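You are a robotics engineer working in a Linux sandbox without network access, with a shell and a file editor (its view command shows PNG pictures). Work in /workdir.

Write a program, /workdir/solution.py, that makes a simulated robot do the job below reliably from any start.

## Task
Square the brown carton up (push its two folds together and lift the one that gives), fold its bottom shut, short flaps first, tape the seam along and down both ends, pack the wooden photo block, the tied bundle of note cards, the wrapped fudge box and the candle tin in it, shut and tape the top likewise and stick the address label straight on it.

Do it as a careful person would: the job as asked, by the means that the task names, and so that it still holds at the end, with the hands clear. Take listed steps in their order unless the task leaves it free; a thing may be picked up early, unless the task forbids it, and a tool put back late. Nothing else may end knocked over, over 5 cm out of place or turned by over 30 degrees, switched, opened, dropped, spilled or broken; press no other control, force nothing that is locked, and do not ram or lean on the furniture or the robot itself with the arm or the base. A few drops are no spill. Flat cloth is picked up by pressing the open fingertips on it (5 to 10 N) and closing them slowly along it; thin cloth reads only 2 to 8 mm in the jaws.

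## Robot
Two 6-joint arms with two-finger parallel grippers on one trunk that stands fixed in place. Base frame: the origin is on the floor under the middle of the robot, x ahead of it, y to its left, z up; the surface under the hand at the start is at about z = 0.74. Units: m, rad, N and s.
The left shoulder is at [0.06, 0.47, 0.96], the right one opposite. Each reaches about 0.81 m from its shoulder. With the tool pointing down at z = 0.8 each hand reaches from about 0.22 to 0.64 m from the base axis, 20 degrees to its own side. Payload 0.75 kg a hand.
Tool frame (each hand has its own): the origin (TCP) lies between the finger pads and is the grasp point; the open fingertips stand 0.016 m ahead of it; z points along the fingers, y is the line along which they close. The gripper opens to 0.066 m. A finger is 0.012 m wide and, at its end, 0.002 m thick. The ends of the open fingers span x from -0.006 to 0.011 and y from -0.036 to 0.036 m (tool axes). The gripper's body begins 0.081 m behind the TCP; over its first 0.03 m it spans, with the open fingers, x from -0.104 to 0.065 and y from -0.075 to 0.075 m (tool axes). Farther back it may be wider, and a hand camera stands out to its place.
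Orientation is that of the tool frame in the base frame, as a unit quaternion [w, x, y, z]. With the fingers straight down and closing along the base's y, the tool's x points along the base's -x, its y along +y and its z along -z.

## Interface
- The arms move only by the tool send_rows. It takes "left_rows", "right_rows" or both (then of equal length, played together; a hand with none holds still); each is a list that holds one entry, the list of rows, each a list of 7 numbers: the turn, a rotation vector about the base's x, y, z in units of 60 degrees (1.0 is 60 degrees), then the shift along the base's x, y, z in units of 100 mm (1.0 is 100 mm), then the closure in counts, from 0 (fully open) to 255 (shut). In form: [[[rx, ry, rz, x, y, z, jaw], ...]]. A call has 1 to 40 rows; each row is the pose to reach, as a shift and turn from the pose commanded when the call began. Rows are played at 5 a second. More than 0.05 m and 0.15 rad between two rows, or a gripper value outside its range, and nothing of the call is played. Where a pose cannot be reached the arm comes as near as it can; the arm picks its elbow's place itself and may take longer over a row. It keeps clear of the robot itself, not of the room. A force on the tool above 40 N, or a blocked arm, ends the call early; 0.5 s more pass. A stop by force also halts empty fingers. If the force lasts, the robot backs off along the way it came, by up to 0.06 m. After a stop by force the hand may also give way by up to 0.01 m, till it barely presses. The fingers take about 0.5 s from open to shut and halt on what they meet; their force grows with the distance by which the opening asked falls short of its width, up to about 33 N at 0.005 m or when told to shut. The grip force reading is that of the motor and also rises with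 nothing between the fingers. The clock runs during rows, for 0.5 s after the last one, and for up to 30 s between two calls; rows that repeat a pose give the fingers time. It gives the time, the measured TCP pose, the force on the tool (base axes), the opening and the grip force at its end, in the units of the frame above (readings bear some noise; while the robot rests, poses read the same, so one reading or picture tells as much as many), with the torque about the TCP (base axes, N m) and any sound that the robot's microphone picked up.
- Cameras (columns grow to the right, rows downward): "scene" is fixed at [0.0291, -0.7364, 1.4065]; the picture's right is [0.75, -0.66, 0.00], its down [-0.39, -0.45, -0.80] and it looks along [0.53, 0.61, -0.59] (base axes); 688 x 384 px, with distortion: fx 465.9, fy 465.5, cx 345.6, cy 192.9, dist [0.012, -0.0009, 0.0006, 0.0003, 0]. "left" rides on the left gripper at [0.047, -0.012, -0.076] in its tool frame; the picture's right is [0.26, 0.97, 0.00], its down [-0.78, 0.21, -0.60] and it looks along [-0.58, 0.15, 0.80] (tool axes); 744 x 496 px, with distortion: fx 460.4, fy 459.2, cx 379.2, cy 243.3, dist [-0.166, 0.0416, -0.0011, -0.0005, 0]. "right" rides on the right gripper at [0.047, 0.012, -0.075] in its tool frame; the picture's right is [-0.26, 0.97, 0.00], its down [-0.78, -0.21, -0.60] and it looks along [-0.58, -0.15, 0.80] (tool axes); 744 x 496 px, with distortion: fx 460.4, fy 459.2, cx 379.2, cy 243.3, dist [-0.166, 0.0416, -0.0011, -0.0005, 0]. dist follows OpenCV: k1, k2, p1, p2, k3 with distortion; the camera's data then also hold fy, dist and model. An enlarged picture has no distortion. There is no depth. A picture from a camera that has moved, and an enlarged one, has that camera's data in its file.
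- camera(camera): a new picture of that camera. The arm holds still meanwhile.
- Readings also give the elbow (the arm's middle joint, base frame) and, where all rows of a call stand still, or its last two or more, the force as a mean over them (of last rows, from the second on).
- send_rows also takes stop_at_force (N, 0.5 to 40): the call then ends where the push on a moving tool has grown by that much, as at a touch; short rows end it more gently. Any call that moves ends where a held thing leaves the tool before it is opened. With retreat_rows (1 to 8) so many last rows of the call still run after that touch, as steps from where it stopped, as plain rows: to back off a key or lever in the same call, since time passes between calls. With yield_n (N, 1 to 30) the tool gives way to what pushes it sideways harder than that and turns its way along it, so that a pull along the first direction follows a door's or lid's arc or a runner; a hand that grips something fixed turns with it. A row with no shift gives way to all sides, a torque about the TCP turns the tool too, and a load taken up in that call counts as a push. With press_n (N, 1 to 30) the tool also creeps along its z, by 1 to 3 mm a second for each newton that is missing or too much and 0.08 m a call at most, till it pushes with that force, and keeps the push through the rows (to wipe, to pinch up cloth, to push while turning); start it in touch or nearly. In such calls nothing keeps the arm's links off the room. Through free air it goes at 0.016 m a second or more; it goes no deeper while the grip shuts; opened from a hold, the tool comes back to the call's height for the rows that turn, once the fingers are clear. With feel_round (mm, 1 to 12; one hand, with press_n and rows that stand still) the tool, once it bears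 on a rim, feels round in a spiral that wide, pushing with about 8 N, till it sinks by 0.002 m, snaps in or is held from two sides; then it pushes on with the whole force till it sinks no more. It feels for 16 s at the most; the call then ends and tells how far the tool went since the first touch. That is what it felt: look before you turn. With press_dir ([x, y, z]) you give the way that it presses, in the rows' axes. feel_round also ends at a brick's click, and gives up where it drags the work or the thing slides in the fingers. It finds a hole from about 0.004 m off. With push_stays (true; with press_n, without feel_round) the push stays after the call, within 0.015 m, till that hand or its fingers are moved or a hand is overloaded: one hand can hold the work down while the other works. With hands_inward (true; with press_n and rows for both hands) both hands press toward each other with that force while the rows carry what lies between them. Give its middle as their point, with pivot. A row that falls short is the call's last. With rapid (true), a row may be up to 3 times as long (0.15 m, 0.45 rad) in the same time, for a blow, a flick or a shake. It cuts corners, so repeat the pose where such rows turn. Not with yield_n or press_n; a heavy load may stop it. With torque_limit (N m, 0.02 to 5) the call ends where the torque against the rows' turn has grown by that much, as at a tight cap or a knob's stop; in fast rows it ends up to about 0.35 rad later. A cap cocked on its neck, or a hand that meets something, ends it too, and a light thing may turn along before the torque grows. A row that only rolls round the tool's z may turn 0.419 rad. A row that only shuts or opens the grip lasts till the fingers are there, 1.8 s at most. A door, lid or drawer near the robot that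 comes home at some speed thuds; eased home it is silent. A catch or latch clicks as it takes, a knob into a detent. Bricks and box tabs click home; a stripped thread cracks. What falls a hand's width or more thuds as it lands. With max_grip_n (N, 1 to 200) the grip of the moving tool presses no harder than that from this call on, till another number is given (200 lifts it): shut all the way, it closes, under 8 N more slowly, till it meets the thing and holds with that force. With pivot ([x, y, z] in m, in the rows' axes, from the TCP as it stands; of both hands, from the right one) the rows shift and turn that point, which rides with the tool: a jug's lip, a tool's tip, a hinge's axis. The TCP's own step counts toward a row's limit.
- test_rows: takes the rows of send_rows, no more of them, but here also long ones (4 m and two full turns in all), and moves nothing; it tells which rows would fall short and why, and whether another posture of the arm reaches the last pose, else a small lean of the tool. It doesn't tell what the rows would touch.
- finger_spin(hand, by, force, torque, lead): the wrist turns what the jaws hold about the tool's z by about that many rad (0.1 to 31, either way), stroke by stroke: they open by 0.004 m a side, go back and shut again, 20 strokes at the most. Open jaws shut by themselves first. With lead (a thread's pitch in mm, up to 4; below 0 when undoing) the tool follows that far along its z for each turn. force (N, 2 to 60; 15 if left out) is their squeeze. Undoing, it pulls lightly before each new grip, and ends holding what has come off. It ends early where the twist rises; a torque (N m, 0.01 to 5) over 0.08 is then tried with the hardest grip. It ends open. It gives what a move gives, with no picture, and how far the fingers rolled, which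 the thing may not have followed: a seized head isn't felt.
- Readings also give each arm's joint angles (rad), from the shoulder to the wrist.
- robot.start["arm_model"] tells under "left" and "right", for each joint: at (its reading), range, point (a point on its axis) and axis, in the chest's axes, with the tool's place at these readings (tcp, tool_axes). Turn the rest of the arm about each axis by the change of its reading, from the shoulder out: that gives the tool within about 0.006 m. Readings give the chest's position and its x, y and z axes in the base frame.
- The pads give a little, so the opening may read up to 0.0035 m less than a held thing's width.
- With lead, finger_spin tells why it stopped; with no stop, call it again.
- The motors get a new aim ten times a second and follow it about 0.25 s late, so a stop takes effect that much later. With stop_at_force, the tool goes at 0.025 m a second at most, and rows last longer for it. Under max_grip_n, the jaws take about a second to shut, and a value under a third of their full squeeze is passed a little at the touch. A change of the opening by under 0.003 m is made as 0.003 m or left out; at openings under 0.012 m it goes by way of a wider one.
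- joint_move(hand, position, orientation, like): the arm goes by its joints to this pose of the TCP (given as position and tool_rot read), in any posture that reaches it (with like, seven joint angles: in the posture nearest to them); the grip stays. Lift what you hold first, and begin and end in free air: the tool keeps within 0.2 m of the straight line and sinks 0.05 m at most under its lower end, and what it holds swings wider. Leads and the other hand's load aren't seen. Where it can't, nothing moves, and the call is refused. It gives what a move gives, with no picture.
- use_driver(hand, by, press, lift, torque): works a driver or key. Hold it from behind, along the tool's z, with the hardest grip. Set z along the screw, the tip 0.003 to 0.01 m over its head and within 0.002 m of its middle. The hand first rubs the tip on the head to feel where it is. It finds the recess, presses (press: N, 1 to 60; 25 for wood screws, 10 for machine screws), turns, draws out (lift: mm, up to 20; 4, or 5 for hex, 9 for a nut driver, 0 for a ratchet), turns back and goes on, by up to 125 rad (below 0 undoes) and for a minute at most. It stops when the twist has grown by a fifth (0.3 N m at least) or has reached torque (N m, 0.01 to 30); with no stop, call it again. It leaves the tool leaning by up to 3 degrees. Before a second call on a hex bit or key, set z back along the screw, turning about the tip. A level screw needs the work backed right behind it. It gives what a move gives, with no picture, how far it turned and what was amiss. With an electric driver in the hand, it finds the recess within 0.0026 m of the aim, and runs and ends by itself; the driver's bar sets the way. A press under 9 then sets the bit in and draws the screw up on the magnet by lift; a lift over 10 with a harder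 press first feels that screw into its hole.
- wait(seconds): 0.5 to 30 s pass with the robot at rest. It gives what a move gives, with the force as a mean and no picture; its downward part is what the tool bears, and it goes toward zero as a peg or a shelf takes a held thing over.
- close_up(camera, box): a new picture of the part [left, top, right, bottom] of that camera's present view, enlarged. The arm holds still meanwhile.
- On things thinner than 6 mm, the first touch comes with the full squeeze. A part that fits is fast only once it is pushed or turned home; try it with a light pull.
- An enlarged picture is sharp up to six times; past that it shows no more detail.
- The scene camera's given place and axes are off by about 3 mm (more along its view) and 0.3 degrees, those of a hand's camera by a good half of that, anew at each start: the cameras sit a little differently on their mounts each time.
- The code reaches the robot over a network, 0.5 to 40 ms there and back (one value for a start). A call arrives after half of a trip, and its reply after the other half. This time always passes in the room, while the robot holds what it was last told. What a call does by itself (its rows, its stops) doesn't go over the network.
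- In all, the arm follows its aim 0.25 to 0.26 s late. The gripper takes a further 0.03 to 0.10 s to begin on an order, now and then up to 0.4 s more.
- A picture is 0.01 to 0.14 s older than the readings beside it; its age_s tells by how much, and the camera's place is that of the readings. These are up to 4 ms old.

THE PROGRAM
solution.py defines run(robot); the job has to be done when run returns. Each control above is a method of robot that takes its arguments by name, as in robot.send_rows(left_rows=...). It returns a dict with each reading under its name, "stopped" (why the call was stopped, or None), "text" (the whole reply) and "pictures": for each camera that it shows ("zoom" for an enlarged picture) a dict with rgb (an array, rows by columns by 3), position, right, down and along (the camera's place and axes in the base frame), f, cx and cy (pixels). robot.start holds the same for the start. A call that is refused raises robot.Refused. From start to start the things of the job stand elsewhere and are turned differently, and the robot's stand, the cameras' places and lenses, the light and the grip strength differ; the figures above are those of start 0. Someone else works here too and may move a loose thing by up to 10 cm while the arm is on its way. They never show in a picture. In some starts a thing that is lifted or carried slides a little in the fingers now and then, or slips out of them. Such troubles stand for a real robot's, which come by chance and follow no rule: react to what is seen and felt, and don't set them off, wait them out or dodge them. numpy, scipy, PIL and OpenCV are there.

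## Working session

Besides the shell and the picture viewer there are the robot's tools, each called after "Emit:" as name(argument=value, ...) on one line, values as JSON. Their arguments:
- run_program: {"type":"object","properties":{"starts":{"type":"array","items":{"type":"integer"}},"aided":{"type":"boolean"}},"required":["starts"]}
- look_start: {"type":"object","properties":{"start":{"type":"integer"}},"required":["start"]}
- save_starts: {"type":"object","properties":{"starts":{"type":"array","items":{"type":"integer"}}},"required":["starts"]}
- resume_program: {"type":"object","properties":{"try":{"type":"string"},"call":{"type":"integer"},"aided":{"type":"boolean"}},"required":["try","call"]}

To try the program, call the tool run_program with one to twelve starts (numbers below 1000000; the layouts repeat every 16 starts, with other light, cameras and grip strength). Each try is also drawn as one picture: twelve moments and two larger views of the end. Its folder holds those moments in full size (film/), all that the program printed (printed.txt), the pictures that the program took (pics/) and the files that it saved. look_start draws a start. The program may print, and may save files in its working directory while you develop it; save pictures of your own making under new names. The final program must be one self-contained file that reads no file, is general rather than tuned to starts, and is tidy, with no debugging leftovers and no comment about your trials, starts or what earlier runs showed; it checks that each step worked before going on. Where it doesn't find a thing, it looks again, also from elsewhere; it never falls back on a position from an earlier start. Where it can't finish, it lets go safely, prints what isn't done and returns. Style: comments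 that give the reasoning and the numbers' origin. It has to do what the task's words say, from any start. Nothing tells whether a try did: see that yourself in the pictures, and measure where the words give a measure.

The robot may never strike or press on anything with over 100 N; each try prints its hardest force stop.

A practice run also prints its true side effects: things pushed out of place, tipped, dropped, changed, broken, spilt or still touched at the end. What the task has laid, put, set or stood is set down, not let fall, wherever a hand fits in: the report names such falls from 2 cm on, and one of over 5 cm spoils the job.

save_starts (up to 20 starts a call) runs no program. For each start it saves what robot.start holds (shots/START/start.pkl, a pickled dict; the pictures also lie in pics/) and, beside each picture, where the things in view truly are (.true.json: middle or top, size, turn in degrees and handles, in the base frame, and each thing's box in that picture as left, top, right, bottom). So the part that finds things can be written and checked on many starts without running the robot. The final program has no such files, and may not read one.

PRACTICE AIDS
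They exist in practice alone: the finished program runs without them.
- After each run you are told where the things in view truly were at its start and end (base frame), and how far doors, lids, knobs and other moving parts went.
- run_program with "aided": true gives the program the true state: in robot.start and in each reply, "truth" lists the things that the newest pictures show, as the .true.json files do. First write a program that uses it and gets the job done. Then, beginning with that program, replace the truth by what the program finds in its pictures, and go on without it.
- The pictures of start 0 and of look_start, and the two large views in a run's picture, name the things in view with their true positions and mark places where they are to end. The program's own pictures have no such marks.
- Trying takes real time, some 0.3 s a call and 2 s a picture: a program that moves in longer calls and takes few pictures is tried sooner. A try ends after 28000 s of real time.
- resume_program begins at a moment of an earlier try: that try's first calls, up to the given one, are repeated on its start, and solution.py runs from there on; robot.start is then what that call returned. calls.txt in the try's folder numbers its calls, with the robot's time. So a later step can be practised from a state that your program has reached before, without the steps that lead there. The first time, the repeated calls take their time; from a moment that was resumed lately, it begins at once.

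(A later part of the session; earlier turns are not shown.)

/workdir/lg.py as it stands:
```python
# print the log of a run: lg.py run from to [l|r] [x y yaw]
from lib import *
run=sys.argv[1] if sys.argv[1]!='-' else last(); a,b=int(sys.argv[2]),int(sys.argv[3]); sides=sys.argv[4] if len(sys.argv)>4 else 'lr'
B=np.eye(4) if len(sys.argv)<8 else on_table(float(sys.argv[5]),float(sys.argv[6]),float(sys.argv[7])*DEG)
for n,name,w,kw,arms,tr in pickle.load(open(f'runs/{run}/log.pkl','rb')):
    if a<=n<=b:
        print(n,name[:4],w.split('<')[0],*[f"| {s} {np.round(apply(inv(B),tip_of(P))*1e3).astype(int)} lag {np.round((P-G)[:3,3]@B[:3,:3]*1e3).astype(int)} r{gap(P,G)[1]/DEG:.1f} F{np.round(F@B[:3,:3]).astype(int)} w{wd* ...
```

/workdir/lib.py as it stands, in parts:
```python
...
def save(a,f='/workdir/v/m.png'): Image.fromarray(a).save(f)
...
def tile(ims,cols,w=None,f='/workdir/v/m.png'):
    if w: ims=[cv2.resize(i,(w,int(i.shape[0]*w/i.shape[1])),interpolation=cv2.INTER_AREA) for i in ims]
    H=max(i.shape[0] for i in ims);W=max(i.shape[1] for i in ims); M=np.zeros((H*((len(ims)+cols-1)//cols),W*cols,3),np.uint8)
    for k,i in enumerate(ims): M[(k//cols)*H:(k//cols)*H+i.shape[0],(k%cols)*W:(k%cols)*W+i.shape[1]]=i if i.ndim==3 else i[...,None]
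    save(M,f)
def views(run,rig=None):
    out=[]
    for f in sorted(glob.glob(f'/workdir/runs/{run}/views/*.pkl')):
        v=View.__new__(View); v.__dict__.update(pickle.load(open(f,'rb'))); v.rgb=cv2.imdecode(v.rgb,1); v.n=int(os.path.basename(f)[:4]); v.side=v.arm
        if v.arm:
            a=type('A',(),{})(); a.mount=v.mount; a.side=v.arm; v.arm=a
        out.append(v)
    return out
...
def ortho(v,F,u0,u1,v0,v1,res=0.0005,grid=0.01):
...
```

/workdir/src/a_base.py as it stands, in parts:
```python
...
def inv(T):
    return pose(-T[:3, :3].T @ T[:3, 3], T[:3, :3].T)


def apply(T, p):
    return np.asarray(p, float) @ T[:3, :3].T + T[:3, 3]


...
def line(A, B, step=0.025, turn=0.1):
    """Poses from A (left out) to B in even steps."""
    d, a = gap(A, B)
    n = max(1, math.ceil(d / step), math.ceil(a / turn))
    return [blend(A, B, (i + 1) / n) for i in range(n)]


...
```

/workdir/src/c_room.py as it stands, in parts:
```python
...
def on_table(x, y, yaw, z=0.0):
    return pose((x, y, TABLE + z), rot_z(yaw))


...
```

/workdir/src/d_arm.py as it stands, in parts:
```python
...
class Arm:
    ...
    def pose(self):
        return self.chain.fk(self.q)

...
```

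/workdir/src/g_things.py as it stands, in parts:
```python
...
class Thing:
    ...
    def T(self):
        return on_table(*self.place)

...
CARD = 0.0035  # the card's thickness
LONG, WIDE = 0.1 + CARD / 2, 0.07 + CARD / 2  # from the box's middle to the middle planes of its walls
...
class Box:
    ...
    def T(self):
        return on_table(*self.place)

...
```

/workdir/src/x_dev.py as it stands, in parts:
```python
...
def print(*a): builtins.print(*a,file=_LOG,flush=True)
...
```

```bash
cd /workdir; export OMP_NUM_THREADS=1 OPENBLAS_NUM_THREADS=1; cat src/i_carry.py src/l_pack.py; for s in 34 35 39; do tail -7 runs/082_start$s/out.txt | cut -c1-150 | head -6; done; python lg.py 082_start34 102 107 l;  python lg.py 082_start39 112 117 l; python lg.py 082_start35 132 140 l
```

```text
PEEK = pose((0.045, 0, -0.1))  # from a grasp to where the camera sees the thing clear of the fingers


def grasps(ware):
    """Pairs (cost, tool pose in the ware's axes) for taking it across its narrow side, by its upper part."""
    return [(abs(lean) / 100 + abs(side) / 25, at_tip(Z * ware.grip_level, R))
            for turn in range(0, 360, 30 if ware.round else 180) for lean in range(-24, 25, 8) for side in (-7, 0, 7)
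            for R in [rot_z(turn * DEG) @ aim(-Z, X) @ rot_y(lean * DEG) @ rot_x(side * DEG)]]


def grasp_merit(bench, arm, ware, T):
    """The fingers must keep off what is to stay in place, but may brush a loose neighbour."""
    sweep = Sweep(Hand(arm, P, ware.width + 0.012) for P in (T, shifted(T, 0.035 * Z), T @ PEEK))
    loose = bench.solids(t for t in bench.wares + [bench.flat] if t is not ware)
    merit = sweep.merit(bench.fixtures() + bench.solids([bench.box]), 0.012)
    return merit if merit <= 0 else min(merit, (clearance(sweep.points, loose) + 0.003) / 0.01)


def holds_on(bench, ware):
    """Each arm's best few ways to take a ware where it lies: pairs (cost, (arm, grasp))."""
    holds = []
    for arm in bench.arms:
        rated = [(cost, grasp_merit(bench, arm, ware, ware.T @ G), G) for cost, G in grasps(ware)]
        holds += sorted(((cost + 1 - merit, (arm, G)) for cost, merit, G in rated if merit > 0), key=lambda p: p[0])[:10]
    return holds


def pick_up(bench, arm, ware, G):
    bench.park(bench.other(arm))
    bench.travel(arm, ware.T @ G @ PEEK, jaw=OPEN)
    bench.confirm(ware, bench.picture(arm, ware))
    T = ware.T @ G
    bench.go(arm, shifted(T, 0.03 * Z), jaw=ware.width + 0.012)
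    bench.settle(arm)
    bench.go(arm, T, step=0.01)
    if arm.lag[2] < 0.005:
        bench.grip(arm, SHUT, max_grip_n=12)  # 5 times the heaviest ware's need, and too little to dent a box
    if not -0.006 < arm.width - ware.width < 0.004:
        bench.grip(arm, ware.width + 0.012)
        bench.shift(arm, 0.05 * Z)
        raise Failed(f"the fingers miss the {ware.name}")
    bench.hold(arm, ware, G, 0.08)
    bench.shift(arm, 0.03 * Z, step=0.015)


def put_down(bench, arm, T):
    """Lower the held ware to the tool pose T, let go and rise."""
    ware = arm.thing
    bench.go(arm, shifted(T, 0.012 * Z), step=0.015)
    bench.settle(arm)
    bench.go(arm, T, step=0.005)
    bench.check_grip(arm)
    if arm.lag[2] > 0.01:
        raise Failed(f"the {ware.name} comes down on something")
    bench.release(arm, ware.width + 0.008)
    bench.shift(arm, 0.035 * Z, step=0.012)


def move_ware(bench, ware, places, use=lambda place: 1):
    """Take a ware to the best of the pairs (cost, place); use(place) tells how well a place serves."""
    options = [(a + b, (*hold, place)) for a, hold in holds_on(bench, ware) for b, place in places]

    def merit(option):
        arm, G, place = option
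        value = grasp_merit(bench, arm, ware, on_table(*place) @ G)
        return value if value <= 0 else min(value, use(place))

    arm, G, place = choose(options, merit, f"moving the {ware.name}")
    pick_up(bench, arm, ware, G)
    T = on_table(*place) @ G
    bench.travel(arm, shifted(T, 0.03 * Z))
    put_down(bench, arm, T)


def free_places(bench, ware, busy, cost):
    """The best places, by cost(places), for a ware: on the table, off the points `busy` and with room for fingers."""
    places = np.stack(np.meshgrid(np.arange(bench.front + 0.03, 0.62, 0.012), np.arange(-0.3, bench.edge - 0.03, 0.012),
                                  np.arange(0, 180, 45) * DEG), -1).reshape(-1, 3)
    body, bays = (spread_out(part.skin(0.02), places) for part in (ware.parts[0], ware.bay))

    def room(points, solids):
        flat = points.reshape(-1, 3)
        return np.min([solid.distance(flat) for solid in solids], axis=0).reshape(len(places), -1).min(1)

    def off(points):
        return cKDTree(np.r_[points[:, :2], [[9, 9]]]).query(body[..., :2])[0].min(1)

    others = [other for other in bench.wares if other is not ware and other.place is not None]
    loose = bench.solids(others + [bench.flat, bench.box])
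    inside = np.minimum(body[..., 0].min(1) - bench.front, bench.edge - body[..., 1].max(1))
    free = (inside > 0.008) & (off(busy) > 0.016) & (room(body, loose) > 0.008) & (room(body, bench.fixtures()) > 0.02)
    hemmed = room(body, [other.bay.moved(other.T) for other in others] + TRUNK) < 0
    costs = cost(places) + 0.3 * (off(bench.wanted) < 0.02) + 0.3 * (room(bays, loose) < 0) + 0.3 * hemmed
    best = np.flatnonzero(free)[np.argsort(costs[free])]
    # Neighbouring places are alike, so beyond the first few only every fifth is kept.
    return [(costs[i], places[i]) for i in np.r_[best[:20], best[20:300:5]]]


def move_aside(bench, ware, busy):
    """Off the points `busy`, and to the left where there is room."""
    if clearance(busy, ware.solids) < 0.01:
        move_ware(bench, ware, free_places(bench, ware, busy, lambda p: 0.5 * (bench.edge - p[:, 1])))


def clear_table(bench):
    """The wares are easiest to get at while the carton lies flat, so they go now where no step will meet them."""
    for ware in sorted(bench.wares, key=lambda ware: -ware.place[1]):
        with contextlib.suppress(NoRoom):
            bench.attempt(move_aside, ware, bench.wanted)


def make_room(bench, sweep):
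    """Move the wares that are in the way of a step aside."""
    for _ in range(10):
        blocking = [ware for ware in bench.wares if ware.place is not None and clearance(sweep.low, ware.solids) < 0.01]
        if not blocking:
            return
        costs = {ware: min([cost for cost, _ in holds_on(bench, ware)], default=9) for ware in blocking}
        bench.attempt(move_aside, min(blocking, key=lambda ware: costs[ware] - 3 * ware.place[1]), sweep.low)
    raise Failed("the wares stay in the way")


def plan_shove(bench, thing, place, holds):
    """Plan to slide a thing to a place with one of the holds: pairs (cost, hands in the thing's axes).

    Gives the hands and the stations on the way, and clears that way.
    """
    A, B = thing.T, on_table(*place)
    aside = [shifted(A, d) for d in (0.04 * Y, -0.04 * Y, -0.04 * X)]
    vias = [[], [pose(B[:3, 3], A[:3, :3])], [pose(A[:3, 3], B[:3, :3])]] + [[via] for via in aside]

    def sweep(option):
        hands, stations = option
        way = [A] + [F for a, b in zip([A] + stations, stations) for F in line(a, b, 0.03, 0.15)]
        return (Sweep(hand._replace(T=F @ shifted(hand.T, 0.045 * Z) @ pose(-0.03 * Z)) for F in (A, B) for hand in hands) +
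                Sweep((hand._replace(T=F @ hand.T) for F in way for hand in hands),
                      (part.moved(F) for F in way[1:] for part in thing.parts)))

    fixtures = [solid.grown(-0.004) for solid in bench.fixtures()]  # the carton may lie right beside them at first
    options = [(cost + 0.05 * len(via), (hands, via + [B])) for cost, hands in holds for via in vias]
    option = choose(options, lambda option: sweep(option).merit(fixtures, 0.015), f"moving the {thing.name}")
    make_room(bench, sweep(option))
    return option


def shove(bench, thing, hands, stations):
    """The hands have hold of the thing; take it through the stations. Their pushes turn with it."""
    way = [F for a, b in zip([thing.T] + stations, stations) for F in line(a, b, 0.012, 0.06)]
    bench.play({hand.arm: [F @ hand.T for F in way] for hand in hands},
               pushes={hand.arm: [(F @ inv(thing.T))[:3, :3] @ hand.arm.push for F in way] for hand in hands})
    bench.settle(*(hand.arm for hand in hands), within=0.004, tries=1)
    thing.place = place_of(way[-1])


def is_at(thing, place, slack=1.0):
    distance, angle = gap(thing.T, on_table(*place))
    return distance < 0.012 * slack and angle < 5 * DEG * slack


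FLOOR = 0.0075  # the box's floor is two layers of card
# Where each ware is set down in the box, and the end that it is then pushed to. The hand's rail fits between the
# short flaps only near the middle. The two low wares go to the ends, where the short flaps dip in when they are folded.
SLOTS = [((-0.018, 0), -1), ((0.012, 0), 1), ((0, 0.032), 0), ((0, -0.036), 0)]


def in_box(x, y, z, lean=0):
    """The hand reaching into the box, with its camera toward the robot."""
    return at_tip(vec(x, y, FLOOR + z), aim(-Z, -X) @ rot_y(lean * DEG))


def way_in(box, ware, slot, lean):
    """Down into the box nearer its middle, so that the ware can't catch on the rim, then over to the slot."""
    x, y = slot
    return [box.T @ in_box(x, y * share, ware.grip_level + z, lean) for share, z in ((0.6, 0.13), (0.6, 0.055), (1, 0.043), (1, 0))]


def packing_sweep(bench, box):
    hands = [Hand(bench.right, T, OPEN) for ware, (slot, _) in zip(bench.wares, SLOTS) for T in way_in(box, ware, slot, 0)]
    return Sweep(hands, box.solids + [FOOT.moved(box.T)])


def push_to_end(bench, ware, x, end):
    """The shut fingers go down behind the ware and open, which pushes it on beyond where the hand could go."""
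    arm, B = bench.right, bench.box.T
    behind = x - end * (ware.width / 2 + 0.008)
    bench.go(arm, B @ in_box(behind, 0, 0.042), jaw=SHUT)
    bench.settle(arm)
    bench.go(arm, B @ in_box(behind, 0, 0.0095), step=0.01)
    bench.go(arm, B @ in_box(end * 0.008, 0, 0.0095), step=0.005)
    for jaw in (0.022, 0.044, OPEN, 0.055):
        bench.grip(arm, jaw)
    bench.go(arm, B @ in_box(0, 0, 0.045))


def pack(bench, ware, slot, end):
    arm, box = bench.right, bench.box
    bench.see_box()
    leans = [(abs(lean) / 100, lean) for lean in (0, -5, 5, -10, 10)]
    lean = choose(leans, lambda lean: Sweep(Hand(arm, T, OPEN) for T in way_in(box, ware, slot, lean)).merit(
        [solid.grown(-0.003) for solid in box.solids], 0.012), f"packing the {ware.name}")
    holds = [pose(-FLOOR * Z, rot_z(turn * DEG)) @ in_box(0, 0, ware.grip_level, lean) for turn in range(0, 360, 30 if ware.round else 180)]

    def best_hold(place):
        return max(((grasp_merit(bench, arm, ware, on_table(*place) @ G), G) for G in holds), key=lambda pair: pair[0])

    if best_hold(ware.place)[0] < 0.6:  # then it is first brought within the right hand's reach
        near = vec(bench.front + 0.07, box.place[1] + 0.22)
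        places = free_places(bench, ware, np.zeros((0, 3)), lambda p: 2 * np.linalg.norm(p[:, :2] - near, axis=1))
        move_ware(bench, ware, places, lambda place: best_hold(place)[0])
    pick_up(bench, arm, ware, best_hold(ware.place)[1])
    way = way_in(box, ware, slot, lean)
    bench.travel(arm, way[0])
    bench.settle(arm)
    bench.go(arm, *way[1:3], step=0.015)
    put_down(bench, arm, way[3])
    ware.place = None
    if end:
        push_to_end(bench, ware, slot[0], end)
    bench.go(arm, way[1], way[0])


def open_up(bench):
    bench.attempt(pull_box, bench.spots["work"])
    bench.attempt(spread_long_flaps)
    bench.attempt(pull_box, bench.spots["pack"])
    bench.wanted = np.zeros((0, 3))


def pack_all(bench):
    for ware, slot in zip(bench.wares, SLOTS):
        bench.attempt(pack, ware, *slot)
[83]   saw fudge box [  0.366   0.159 -37.983] sup 0.90 col 0.80 @confirm<pick_up<move_ware
[87]   left holds fudge box w=0.0498
[100]   saw note cards [ 0.471  0.099 53.129] sup 0.90 col 0.83 @confirm<pick_up<move_ware
[105]   left holds note cards w=0.0515
[107] ! ['stopped in row 3 (left hand): the held thing left the tool; the commanded pose is now the measured one'] @ move_ware<move_aside
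[107] RETRY: a move ended early: stopped in row 3 (left hand): the held thing left the tool; the commanded pose is now the measured one
[99]   left holds fudge box w=0.0496
[110]   saw photo block [  0.36   -0.026 -15.187] sup 0.89 col 0.46 @confirm<pick_up<move_ware
[113]   left holds photo block w=0.0536
[127]   saw note cards [  0.474  -0.04  -47.849] sup 0.87 col 0.78 @confirm<pick_up<move_ware
[132]   right holds note cards w=0.0525
[140] RETRY: the note cards comes down on something
[95]   saw fudge box [  0.361   0.159 -88.735] sup 0.91 col 0.83 @confirm<pick_up<move_ware
[100]   left holds fudge box w=0.0498
[112]   saw photo block [  0.331   0.086 -87.537] sup 0.90 col 0.36 @confirm<pick_up<move_ware
[116]   left holds photo block w=0.0535
[117] ! ['stopped in row 3 (left hand): the held thing left the tool; the commanded pose is now the measured one'] @ pick_up<move_ware
[117] RETRY: a move ended early: stopped in row 3 (left hand): the held thing left the tool; the commanded pose is now the measured one
102 send settle | l [472  98 780] lag [ 1 -1  2] r0.4 F[-4  2  1] w66
103 send settle | l [471 101 775] lag [-1  2 -3] r0.6 F[1 0 1] w66
104 send pick_up | l [472 101 747] lag [ 0  2 -1] r0.4 F[ 0 -1  1] w66
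105 send pick_up | l [470 102 744] lag [-1  3 -4] r0.4 F[-3  1  1] w52
106 send pick_up | l [472 101 776] lag [ 1  2 -2] r0.4 F[ 3 -3 -3] w52
107 send move_ware | l [452 118 792] lag [ 40 -34 -26] r0.4 F[ 2 -3  0] w34
112 came pick_up | l [377  89 852] lag [2 0 0] r0.2 F[ 1 -1  0] w66
113 send pick_up | l [331  87 785] lag [0 1 3] r0.2 F[ 1 -1  2] w66
114 send settle | l [331  87 781] lag [ 0  1 -1] r0.2 F[ 0 -1  1] w66
115 send pick_up | l [330  88 751] lag [-1  2 -1] r0.2 F[1 0 2] w66
116 send pick_up | l [329  88 749] lag [-2  2 -3] r0.3 F[-1  2  4] w54
117 send pick_up | l [329  86 782] lag [-1  0  0] r0.2 F[ 0  0 -2] w44
132 send pick_up | l [ 269  380 1045] lag [-2  1  1] r0.3 F[ 0 -1  0] w66
133 send pick_up | l [ 268  380 1045] lag [-2  1  1] r0.3 F[ 2 -1  0] w66
134 send move_ware | l [ 268  381 1044] lag [-2  1  0] r0.3 F[0 0 1] w66
135 send move_ware | l [ 268  381 1044] lag [-2  1  0] r0.3 F[ 0 -1  0] w66
136 send move_ware | l [ 268  381 1044] lag [-2  1  0] r0.3 F[1 0 0] w66
137 send put_down | l [ 268  381 1044] lag [-2  1  0] r0.3 F[0 1 1] w66
138 send settle | l [ 268  381 1044] lag [-2  1  0] r0.3 F[ 0 -1  0] w66
139 send settle | l [ 268  381 1044] lag [-2  1  0] r0.3 F[1 0 0] w66
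140 send put_down | l [ 268  381 1044] lag [-2  1  0] r0.3 F[ 0 -1  0] w66
```

```bash
cd /workdir; export OMP_NUM_THREADS=1 OPENBLAS_NUM_THREADS=1; python lg.py 082_start35 134 140 r; cat src/c_room.py; cat lib.py | head -60
```

```text
134 send move_ware | r [470  13 814] lag [ 0 -4 -4] r21.9 F[-5 -6 -1] w52
135 send move_ware | r [470  17 818] lag [0 0 0] r0.2 F[-6 -6  0] w52
136 send move_ware | r [487  34 779] lag [ 1 -2  1] r0.4 F[-7 -9  1] w52
137 send put_down | r [488  39 768] lag [2 2 8] r1.1 F[-7 -6  4] w52
138 send settle | r [488  40 766] lag [2 4 6] r1.0 F[-6 -6  6] w52
139 send settle | r [488  40 765] lag [2 4 5] r1.3 F[6 7 7] w52
140 send put_down | r [488  43 763] lag [ 2  7 14] r2.0 F[-4 -3 11] w52


class Solid:
    """A box with half sizes `half` at the pose T; `round_` rounds its upright edges, up to a cylinder."""

    def __init__(self, T, half, round_=0.0):
        self.T, self.half, self.round = T, np.array(half, float), round_

    def distance(self, points):
        q = np.abs((points - self.T[:3, 3]) @ self.T[:3, :3]) - self.half
        xy = q[:, :2] + self.round
        flat = np.linalg.norm(np.maximum(xy, 0), axis=1) + np.minimum(xy.max(1), 0) - self.round
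        return np.hypot(np.maximum(flat, 0), np.maximum(q[:, 2], 0)) + np.minimum(np.maximum(flat, q[:, 2]), 0)

    def moved(self, T):
        return Solid(T @ self.T, self.half, self.round)

    def grown(self, by):
        return Solid(self.T, np.maximum(self.half + by, 1e-4), self.round and self.round + by)

    def skin(self, step=0.02):
        """Points on the surface."""
        grid = np.stack(np.meshgrid(*[np.linspace(-h, h, math.ceil(2 * h / step) + 1) for h in self.half]), -1)
        p = grid.reshape(-1, 3)
        p = p[(np.abs(p) > self.half - 1e-9).any(1)]
        core = np.clip(p[:, :2], self.round - self.half[:2], self.half[:2] - self.round)
        out = p[:, :2] - core
        p[:, :2] = core + out * np.minimum(1, self.round / (np.linalg.norm(out, axis=1, keepdims=True) + 1e-9))
        return apply(self.T, p)

    def hides(self, eye, points):
        """Which of the points lie behind this solid, seen from `eye`."""
        a, d = apply(inv(self.T), eye), (points - eye) @ self.T[:3, :3] + 1e-12
        t = np.sort([(-self.half - a) / d, (self.half - a) / d], axis=0)
        near, far = t[0].max(1), np.minimum(t[1].min(1), 1)
        hit = (near < far) & (far > 0)
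        if self.round:
            hit &= self.distance(eye + (points - eye) * ((near + far) / 2)[:, None]) < 0
        return hit

    def edges(self, eye, step):
        """The edges that face `eye`, cut into pieces: both ends of each piece, in own axes."""
        e, h = apply(inv(self.T), eye), self.half
        lines = []
        if self.round:
            a = np.linspace(0, 2 * math.pi, max(12, round(2 * math.pi * h[0] / step)) + 1)
            rim = np.c_[np.cos(a), np.sin(a), 0 * a] * h[0]
            for s in (-1, 1):
                ends = rim + Z * s * h[2]
                lines += [(p, q) for p, q in zip(ends, ends[1:]) if s * e[2] > h[2] or (e - p)[:2] @ p[:2] > 0]
                side = h[0] * heading(math.atan2(e[1], e[0]) + s * math.acos(min(1, h[0] / math.hypot(e[0], e[1]))))
                lines.append((side - Z * h[2], side + Z * h[2]))
        else:
            for k, s, t in itertools.product(range(3), (-1, 1), (-1, 1)):
                i, j = (k + 1) % 3, (k + 2) % 3
                if h[k] > 0.004 and (s * e[i] > h[i] or t * e[j] > h[j]):
                    lines.append(np.roll([(-1, s, t), (1, s, t)], k, axis=1) * h)
        cuts = [np.linspace(p, q, max(1, round(np.linalg.norm(q - p) / step)) + 1) for p, q in lines]
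        return np.concatenate([np.stack([c[:-1], c[1:]], 1) for c in cuts] or [np.zeros((0, 2, 3))])


def block(x0, x1, y0, y1, z0, z1):
    return Solid(pose(vec(x0 + x1, y0 + y1, z0 + z1) / 2), vec(x1 - x0, y1 - y0, z1 - z0) / 2)


def drum(x, y, radius, z0, z1):
    return Solid(pose(vec(x, y, (z0 + z1) / 2)), (radius, radius, (z1 - z0) / 2), radius)


def rod(a, b, half):
    return Solid(pose((a + b) / 2, aim(b - a, Y + 0.1 * X)), (half, half, np.linalg.norm(b - a) / 2 + half / 2))


def put(parts, T):
    return [part.moved(T) for part in parts]


def on_table(x, y, yaw, z=0.0):
    return pose((x, y, TABLE + z), rot_z(yaw))


def place_of(T):
    return vec(T[0, 3], T[1, 3], math.atan2(T[1, 0], T[0, 0]))


def spread_out(p, places):
    """A thing's points p as they lie at each of many places (x, y, yaw)."""
    c, s = np.cos(places[:, 2:]), np.sin(places[:, 2:])
    return np.stack(np.broadcast_arrays(places[:, :1] + c * p[:, 0] - s * p[:, 1],
                                        places[:, 1:2] + s * p[:, 0] + c * p[:, 1], TABLE + p[:, 2]), -1)


TIP = 0.016  # the fingertips stand this far ahead of the TCP
# A finger in sections: distance behind its tip, half width along the tool's x, thickness along y.
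FINGER = [(0.0, 0.006, 0.002), (0.068, 0.028, 0.028), (0.09, 0.02, 0.03)]
# The rest of the hand in tool axes, from the data sheet's bounds: finger rail, hand camera, bracket, motors.
HAND = [block(-0.02, 0.02, -0.075, 0.075, -0.102, -0.076), block(0.028, 0.065, -0.026, 0.026, -0.097, -0.064),
        block(-0.104, -0.062, -0.022, 0.022, -0.14, -0.095), block(-0.07, 0.0, -0.022, 0.022, -0.16, -0.125),
        block(-0.028, 0.028, -0.032, 0.032, -0.22, -0.1)]
HAND_SKIN = np.concatenate([part.skin(0.025) for part in HAND])


@functools.lru_cache(maxsize=64)
def finger_skin(width, beyond=0.0):
    """Points on both fingers in tool axes, from `beyond` behind the tips on."""
    back, half, thick = np.transpose(FINGER)
    return np.array([(s * np.interp(b, back, half), side * (width / 2 + t * np.interp(b, back, thick)), TIP - b)
                     for b in (0.0, 0.01, 0.02, 0.035, 0.05, 0.068, 0.09) if b >= beyond
                     for s in (-1, 0, 1) for t in (0, 1) for side in (-1, 1)])


def clearance(points, solids, enough=0.05):
    """How near the points come to the solids; any distance over `enough` counts as that."""
    low, high = points.min(0, initial=math.inf), points.max(0, initial=-math.inf)
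    for solid in solids:
        size = np.abs(solid.T[:3, :3]) @ solid.half
        if np.maximum(low - solid.T[:3, 3] - size, solid.T[:3, 3] - size - high).max() < max(enough, 0):
            enough = min(enough, solid.distance(points).min())
    return enough
import json,pickle,glob,os,sys,time
from PIL import Image
for _f in sorted(glob.glob('/workdir/src/[a-w]_*.py')): exec(compile(open(_f).read(),_f,'exec'))
np.set_printoptions(suppress=True,precision=4,linewidth=200)
def load(path):
    j=json.load(open(path.replace('.png','.json'))); j['rgb']=np.array(Image.open(path).convert('RGB')); return View(j)
def save(a,f='/workdir/v/m.png'): Image.fromarray(a).save(f)
class FakeRobot:
    def __init__(s,start): s.start=start
def fake_rig(n=0): return Rig(FakeRobot(pickle.load(open(f'/workdir/shots/{n}/start.pkl','rb'))))
def tile(ims,cols,w=None,f='/workdir/v/m.png'):
    if w: ims=[cv2.resize(i,(w,int(i.shape[0]*w/i.shape[1])),interpolation=cv2.INTER_AREA) for i in ims]
    H=max(i.shape[0] for i in ims);W=max(i.shape[1] for i in ims); M=np.zeros((H*((len(ims)+cols-1)//cols),W*cols,3),np.uint8)
    for k,i in enumerate(ims): M[(k//cols)*H:(k//cols)*H+i.shape[0],(k%cols)*W:(k%cols)*W+i.shape[1]]=i if i.ndim==3 else i[...,None]
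    save(M,f)
def views(run,rig=None):
    out=[]
    for f in sorted(glob.glob(f'/workdir/runs/{run}/views/*.pkl')):
        v=View.__new__(View); v.__dict__.update(pickle.load(open(f,'rb'))); v.rgb=cv2.imdecode(v.rgb,1); v.n=int(os.path.basename(f)[:4]); v.side=v.arm
        if v.arm:
            a=type('A',(),{})(); a.mount=v.mount; a.side=v.arm; v.arm=a
        out.append(v)
    return out
def last(): return sorted(os.listdir('/workdir/runs'))[-1]
def ortho(v,F,u0,u1,v0,v1,res=0.0005,grid=0.01):
    us=np.arange(u0,u1,res); vs=np.arange(v1,v0,-res)
    P=apply(F,np.stack(np.broadcast_arrays(us[None,:],vs[:,None],0.0),-1)); uv=v.project(P).astype(np.float32)
    im=cv2.remap(v.rgb,uv[...,0],uv[...,1],cv2.INTER_CUBIC)
    if grid:
        for a in np.arange(math.ceil(u0/grid),u1/grid):
            for b in np.arange(math.ceil(v0/grid),v1/grid):
                big=a%5==0 and b%5==0; c=(int(round((a*grid-u0)/res)),int(round((v1-b*grid)/res))); cv2.circle(im,c,2 if big else 1,(0,255,0) if big else (0,255,255),-1)
                if big: cv2.putText(im,f'{a*grid*1000:.0f},{b*grid*1000:.0f}',(c[0]+2,c[1]-3),0,0.33,(0,255,0))
    return im
def overlay(v,parts,col=(0,255,0),im=None):
    im=v.rgb.copy() if im is None else im; eye=v.T[:3,3]
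    for k,p in enumerate(parts):
        e=apply(p.T,p.edges(eye,0.006))
        if not len(e): continue
        keep=np.ones(len(e),bool)
        for j,q in enumerate(parts):
            if j!=k: keep&=~q.grown(-0.0005).hides(eye,e.mean(1))
        for a,b in v.project(e[keep]):
            if max(abs(a).max(),abs(b).max())<5000: cv2.line(im,tuple((a*16).astype(int)),tuple(((a+b)*8).astype(int)),col,1,cv2.LINE_AA,4)
    return im
def mark(run,k):
    class U(pickle.Unpickler):
        def persistent_load(s,n): return globals()[n]
    d=Bench.__new__(Bench); d.__dict__.update(U(open(f'/workdir/runs/{run}/marks/{k}.pkl','rb')).load())
    if d.box and not hasattr(d.box,'taped'): d.box.taped=False
    return d
```

```bash
cd /workdir; python - <<'E'
from PIL import Image
import glob
im=Image.open('runs/082_start35/film.png'); im.crop((0,600,1280,1000)).save('v/m.png')
E
```

```text
(no output)
```

View /workdir/v/m.png

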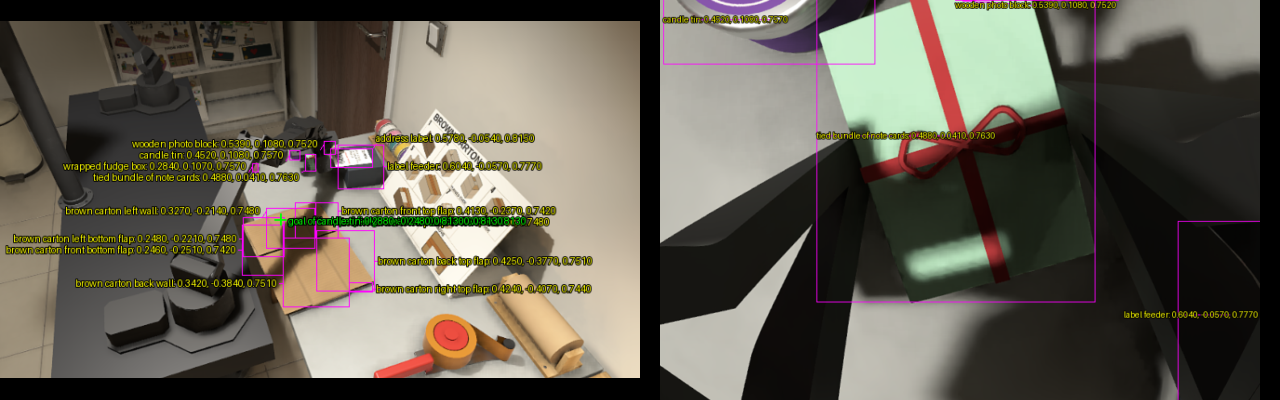

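```bash
cd /workdir; for s in 32 33 37 41 42 44; do echo "-- $s"; grep -E "snap|rip|mark (7|8|13|14) |tape" runs/082_start$s/out.txt | grep -v "saw\|holds" | cut -c1-110; done; grep -A12 "mark 9 " runs/082_start37/out.txt | cut -c1-160
```

```text
-- 32
== mark 7 call 209 t 512
[232] ! ['heard: rip'] @ roll_tape<lay_tape
[261] ! ['heard: snap'] @ roll_tape<lay_tape
   tape_seam done, cpu 6
== mark 8 call 287 t 725
== mark 13 call 625 t 1502
[647] ! ['heard: rip'] @ roll_tape<lay_tape
[649] ! ['heard: rip, snap, rip'] @ roll_tape<lay_tape
[669] ! ['heard: rip, snap, rip'] @ roll_tape<lay_tape
[672] ! ['heard: snap'] @ roll_tape<lay_tape
   tape_seam done, cpu 6
== mark 14 call 698 t 1700
-- 33
== mark 7 call 245 t 598
[269] ! ['heard: rip'] @ roll_tape<lay_tape
[296] ! ['heard: snap'] @ roll_tape<lay_tape
   tape_seam done, cpu 6
== mark 8 call 322 t 799
== mark 13 call 640 t 1556
[662] ! ['heard: rip'] @ roll_tape<lay_tape
[665] ! ['heard: snap, rip'] @ roll_tape<lay_tape
[668] ! ['heard: rip'] @ roll_tape<lay_tape
[684] ! ['heard: snap, rip'] @ roll_tape<lay_tape
[686] ! ['heard: rip'] @ roll_tape<lay_tape
[687] ! ['heard: snap'] @ roll_tape<lay_tape
   tape_seam done, cpu 5
== mark 14 call 714 t 1748
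-- 37
== mark 7 call 215 t 545
[241] ! ['heard: rip'] @ roll_tape<lay_tape
[274] ! ['heard: snap'] @ roll_tape<lay_tape
   tape_seam done, cpu 6
== mark 8 call 298 t 764
-- 41
== mark 7 call 220 t 547
[245] ! ['heard: rip'] @ roll_tape<lay_tape
[272] ! ['heard: snap'] @ roll_tape<lay_tape
   tape_seam done, cpu 6
== mark 8 call 298 t 754
== mark 13 call 609 t 1500
[632] ! ['heard: rip'] @ roll_tape<lay_tape
[635] ! ['heard: snap, rip'] @ roll_tape<lay_tape
[638] ! ['heard: rip'] @ roll_tape<lay_tape
[654] ! ['heard: rip, snap, rip'] @ roll_tape<lay_tape
[661] ! ['heard: snap, rip'] @ roll_tape<lay_tape
[663] ! ['heard: snap'] @ roll_tape<lay_tape
   tape_seam done, cpu 5
== mark 14 call 688 t 1701
-- 42
== mark 7 call 246 t 561
[271] ! ['heard: rip'] @ roll_tape<lay_tape
[298] ! ['heard: snap'] @ roll_tape<lay_tape
   tape_seam done, cpu 6
== mark 8 call 324 t 772
== mark 13 call 646 t 1515
[668] ! ['heard: rip'] @ roll_tape<lay_tape
[671] ! ['heard: snap, rip'] @ roll_tape<lay_tape
[674] ! ['heard: rip'] @ roll_tape<lay_tape
[690] ! ['heard: snap, rip'] @ roll_tape<lay_tape
[697] ! ['heard: snap, rip'] @ roll_tape<lay_tape
[699] ! ['heard: snap'] @ roll_tape<lay_tape
   tape_seam done, cpu 5
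== mark 14 call 724 t 1720
-- 44
== mark 7 call 244 t 566
[286] ! ['heard: rip'] @ roll_tape<lay_tape
[296] ! ['heard: snap'] @ roll_tape<lay_tape
[321] RETRY: the tape isn't on the seam
[346] ! ['heard: rip'] @ roll_tape<lay_tape
[369] ! ['heard: snap'] @ roll_tape<lay_tape
[370] ! ['heard: rip'] @ roll_tape<lay_tape
[371] ! ['heard: snap'] @ roll_tape<lay_tape
[389]   NOT box [ 0.369 -0.042] [-55.  88.  90.  90.  90.  90.] sup 0.16 |  @find<see_box<check_tape
[391]   NOT box [0.294 0.059] [-22.  88.  90.  90.  90.  90.] sup 0.23 |  @find<see_box<check_tape
[395]   NOT box [0.282 0.046] [-11.  88.  90.  90.  90.  90.] sup 0.20 |  @find<see_box<check_tape
[395] FAILED Failed("the box can't be made out") ['tape_seam:2186', 'attempt:1410', 'tape_once:2182', 'check_t
== mark 9 call 352 t 899
[365]   saw box [ 0.379 -0.08 ] [-51.  91.  -1.  -5.   1.  -1.] sup 0.75 |  @find<see_box<pull_box
[380]   saw box [ 0.376 -0.081] [-55.  91.  -1.  -6. -63. -50.] sup 0.74 |  @find<see_box<spread_long_flaps
[380] RETRY: the long flaps don't stay open
[385] RETRY: the left arm can't reach [ 0.475 -0.008  0.86 ]
[388] FAILED Failed("the left arm can't reach [ 0.475 -0.008  0.86 ]") ['open_up:2253', 'attempt:1410', 'spread_long_flaps:1887', 'turn_flaps:1858', 'arc:1852',
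```

```bash
cd /workdir; export OMP_NUM_THREADS=1 OPENBLAS_NUM_THREADS=1; cat > ends.py <<'E'
# ortho views of the end walls in check_tape: ends.py run...
from lib import *
ims=[]
for run in sys.argv[1:]:
    for v in views(run):
        if 'check_tape' in v.where and 'see_box' not in v.where:
            st,rim=v.box; B=on_table(*st[:3]); side=1 if apply(inv(B),v.T[:3,3])[0]>0 else -1
            F=B@pose((side*(LONG+CARD/2),0,rim+CARD/2),np.column_stack([side*Y,Z,side*X]))
            im=ortho(v,F,-0.08,0.08,-0.11,0.02,0.0005,0); 
            for z in range(0,11,2): cv2.line(im,(0,int((0.02+z/100)/0.0005)),(12,int((0.02+z/100)/0.0005)),(0,255,0))
            cv2.putText(im,f"{run[-7:]} {v.n} {'near' if side>0 else 'far'}",(15,14),0,0.45,(0,255,255)); ims.append(im)
tile(ims,4)
E
python ends.py 082_start41 082_start42 082_start32
```

```text
(no output)
```

View /workdir/v/m.png

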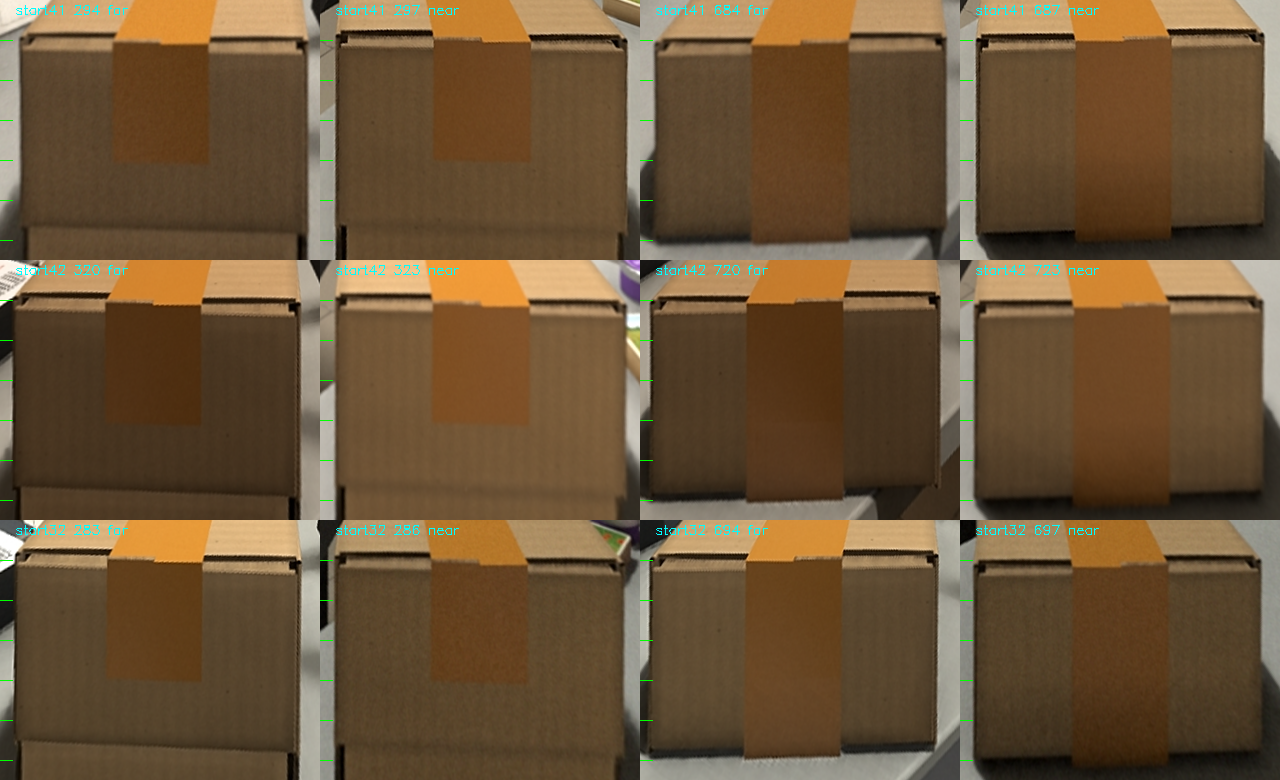

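```bash
cd /workdir; export OMP_NUM_THREADS=1 OPENBLAS_NUM_THREADS=1; python - <<'E'
from lib import *
ims=[]
for v in views('082_start44'):
    if 300<v.n<322: im=v.rgb.copy(); cv2.putText(im,str(v.n),(5,20),0,0.7,(0,255,0),2); ims.append(im)
for run in ('082_start41','082_start42'):
  for v in views(run):
    if 'check_tape' in v.where and 'see_box' not in v.where and v.n>500:
        st,rim=v.box; B=on_table(*st[:3]); side=1 if apply(inv(B),v.T[:3,3])[0]>0 else -1
        F=B@pose((side*(LONG+CARD/2),0,rim+CARD/2),np.column_stack([side*Y,Z,side*X]))
        im=ortho(v,F,-0.018,0.018,-0.1,0.0,0.001,0).astype(float).mean(1)
        print(run,side,im[2::4,0].round(),im[2::4,2].round())
tile(ims,3,420)
E
python lg.py 082_start44 262 297 r | cut -c1-90 | awk 'NR<14||NR>20' | head -24; grep -E "^\[2[4-6].\]" runs/082_start44/out.txt | cut -c1-130
```

```text
082_start41 -1 [137.  99.  99. 100.  99. 100.  99.  99.  99. 100. 100. 100. 101. 100. 101. 101. 100. 101.  99.  97.  96.  94.  93.  88.  78.] [39. 25. 25. 26. 26. 27. 28. 28. 29. 29. 30. 31. 31. 32. 32. 35. 35. 36. 35. 35. 35. 35. 36. 34. 30.]
082_start41 1 [115. 115. 116. 116. 116. 116. 116. 116. 116. 115. 115. 113. 113. 111. 109. 104. 101.  98.  93.  90.  86.  84.  80.  72.  56.] [36. 37. 37. 38. 38. 38. 38. 38. 38. 38. 37. 37. 37. 36. 35. 34. 33. 31. 28. 26. 23. 21. 20. 17. 12.]
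082_start42 -1 [89. 81. 82. 82. 81. 81. 81. 81. 81. 81. 82. 82. 82. 83. 84. 86. 85. 85. 85. 85. 85. 84. 82. 76. 65.] [12. 17. 17. 18. 18. 18. 18. 18. 19. 20. 20. 20. 21. 22. 23. 27. 27. 28. 28. 29. 29. 30. 30. 28. 22.]
082_start42 1 [187. 113. 113. 113. 113. 112. 112. 112. 111. 111. 111. 110. 110. 110. 109. 107. 104. 101.  99.  96.  91.  87.  81.  75.  63.] [63. 36. 37. 36. 37. 36. 36. 36. 36. 36. 36. 36. 36. 36. 36. 35. 34. 32. 30. 28. 26. 23. 20. 18. 13.]
262 send view | r [ 543 -239 1053] lag [ 2  0 -1] r0.3 F[-3 -1 -3] w22
263 came view | r [ 543 -239 1053] lag [ 2  0 -1] r0.3 F[-3 -1 -3] w22
264 send lay_tape | r [ 544 -239 1053] lag [ 2  0 -1] r0.3 F[-2  0 -4] w22
265 send lay_tape | r [ 544 -239 1053] lag [ 3  0 -1] r0.3 F[-2 -1 -4] w22
266 send roll_tape | r [ 549 -249 1005] lag [-1 -1 -3] r0.5 F[ 0  0 -2] w22
267 send roll_tape | r [ 532 -226 1005] lag [-2  3 -3] r2.0 F[ 9 -3 -7] w23
268 send roll_tape | r [ 528 -222 1005] lag [-1  2 -4] r1.9 F[ 8 -3 -7] w24
269 send roll_tape | r [ 523 -215 1028] lag [-2  5 -5] r1.7 F[  4  -4 -10] w24
270 send roll_tape | r [ 519 -213 1056] lag [-1  2 -6] r1.5 F[ 3 -4 -9] w25
271 send roll_tape | r [ 534 -229 1080] lag [ 0  1 -5] r0.5 F[ 0  1 -9] w22
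272 send roll_tape | r [ 513 -208 1091] lag [ 2 -4 -2] r0.5 F[ 6  0 -4] w22
273 send roll_tape | r [ 516 -210 1090] lag [ 5 -6  5] r1.5 F[ 3 -3  9] w22
274 send roll_tape | r [ 515 -209 1090] lag [ 4 -5  2] r1.3 F[ 1 -1 -1] w22
282 send roll_tape | r [ 310   23 1102] lag [ 3 -2 -1] r0.9 F[ 0 -6  2] w22
283 send roll_tape | r [ 237  104 1055] lag [ 2 -2 -4] r1.3 F[ 0 -7  1] w22
284 send roll_tape | r [ 211  133 1046] lag [ 1 -1  0] r0.8 F[ 0 -6 -4] w22
285 send roll_tape | r [ 211  132 1029] lag [ 1 -1  0] r0.4 F[ 1  2 -1] w22
286 send roll_tape | r [ 224  126 1024] lag [ 8 -1 -5] r1.6 F[-3  9 -6] w22
287 send roll_tape | r [ 224  122 1027] lag [ 3  1 -2] r1.6 F[-4 10 -4] w23
288 send roll_tape | r [ 227  117 1005] lag [ 4 -2  0] r1.2 F[-4  3  1] w24
289 send roll_tape | r [235 110 984] lag [ 5 -2 -1] r1.6 F[-3  4  0] w24
290 send roll_tape | r [244  97 997] lag [ 3 -1 -3] r2.2 F[-3 10 -5] w24
291 send roll_tape | r [ 249   90 1007] lag [ 0  0 -1] r2.3 F[-4 10 -4] w24
292 send roll_tape | r [ 254   84 1016] lag [-2  1  0] r2.4 F[-4 10 -4] w24
[243]   saw box [ 0.376 -0.077] [-49.  89.  90.  91.  54.  53.] sup 0.89 |  @find<see_box<fold_long_flaps
[244] spy  False 
[248]   saw tape gun [ 0.648 -0.637  5.117] sup 0.94 col 2.61 @confirm<take_gun<tape_once
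[255]   right holds tape gun w=0.0235
[263]   saw box [ 0.374 -0.075] [-48.  88.  88.  91.  53.  55.] sup 0.91 |  @find<see_box<lay_tape
```

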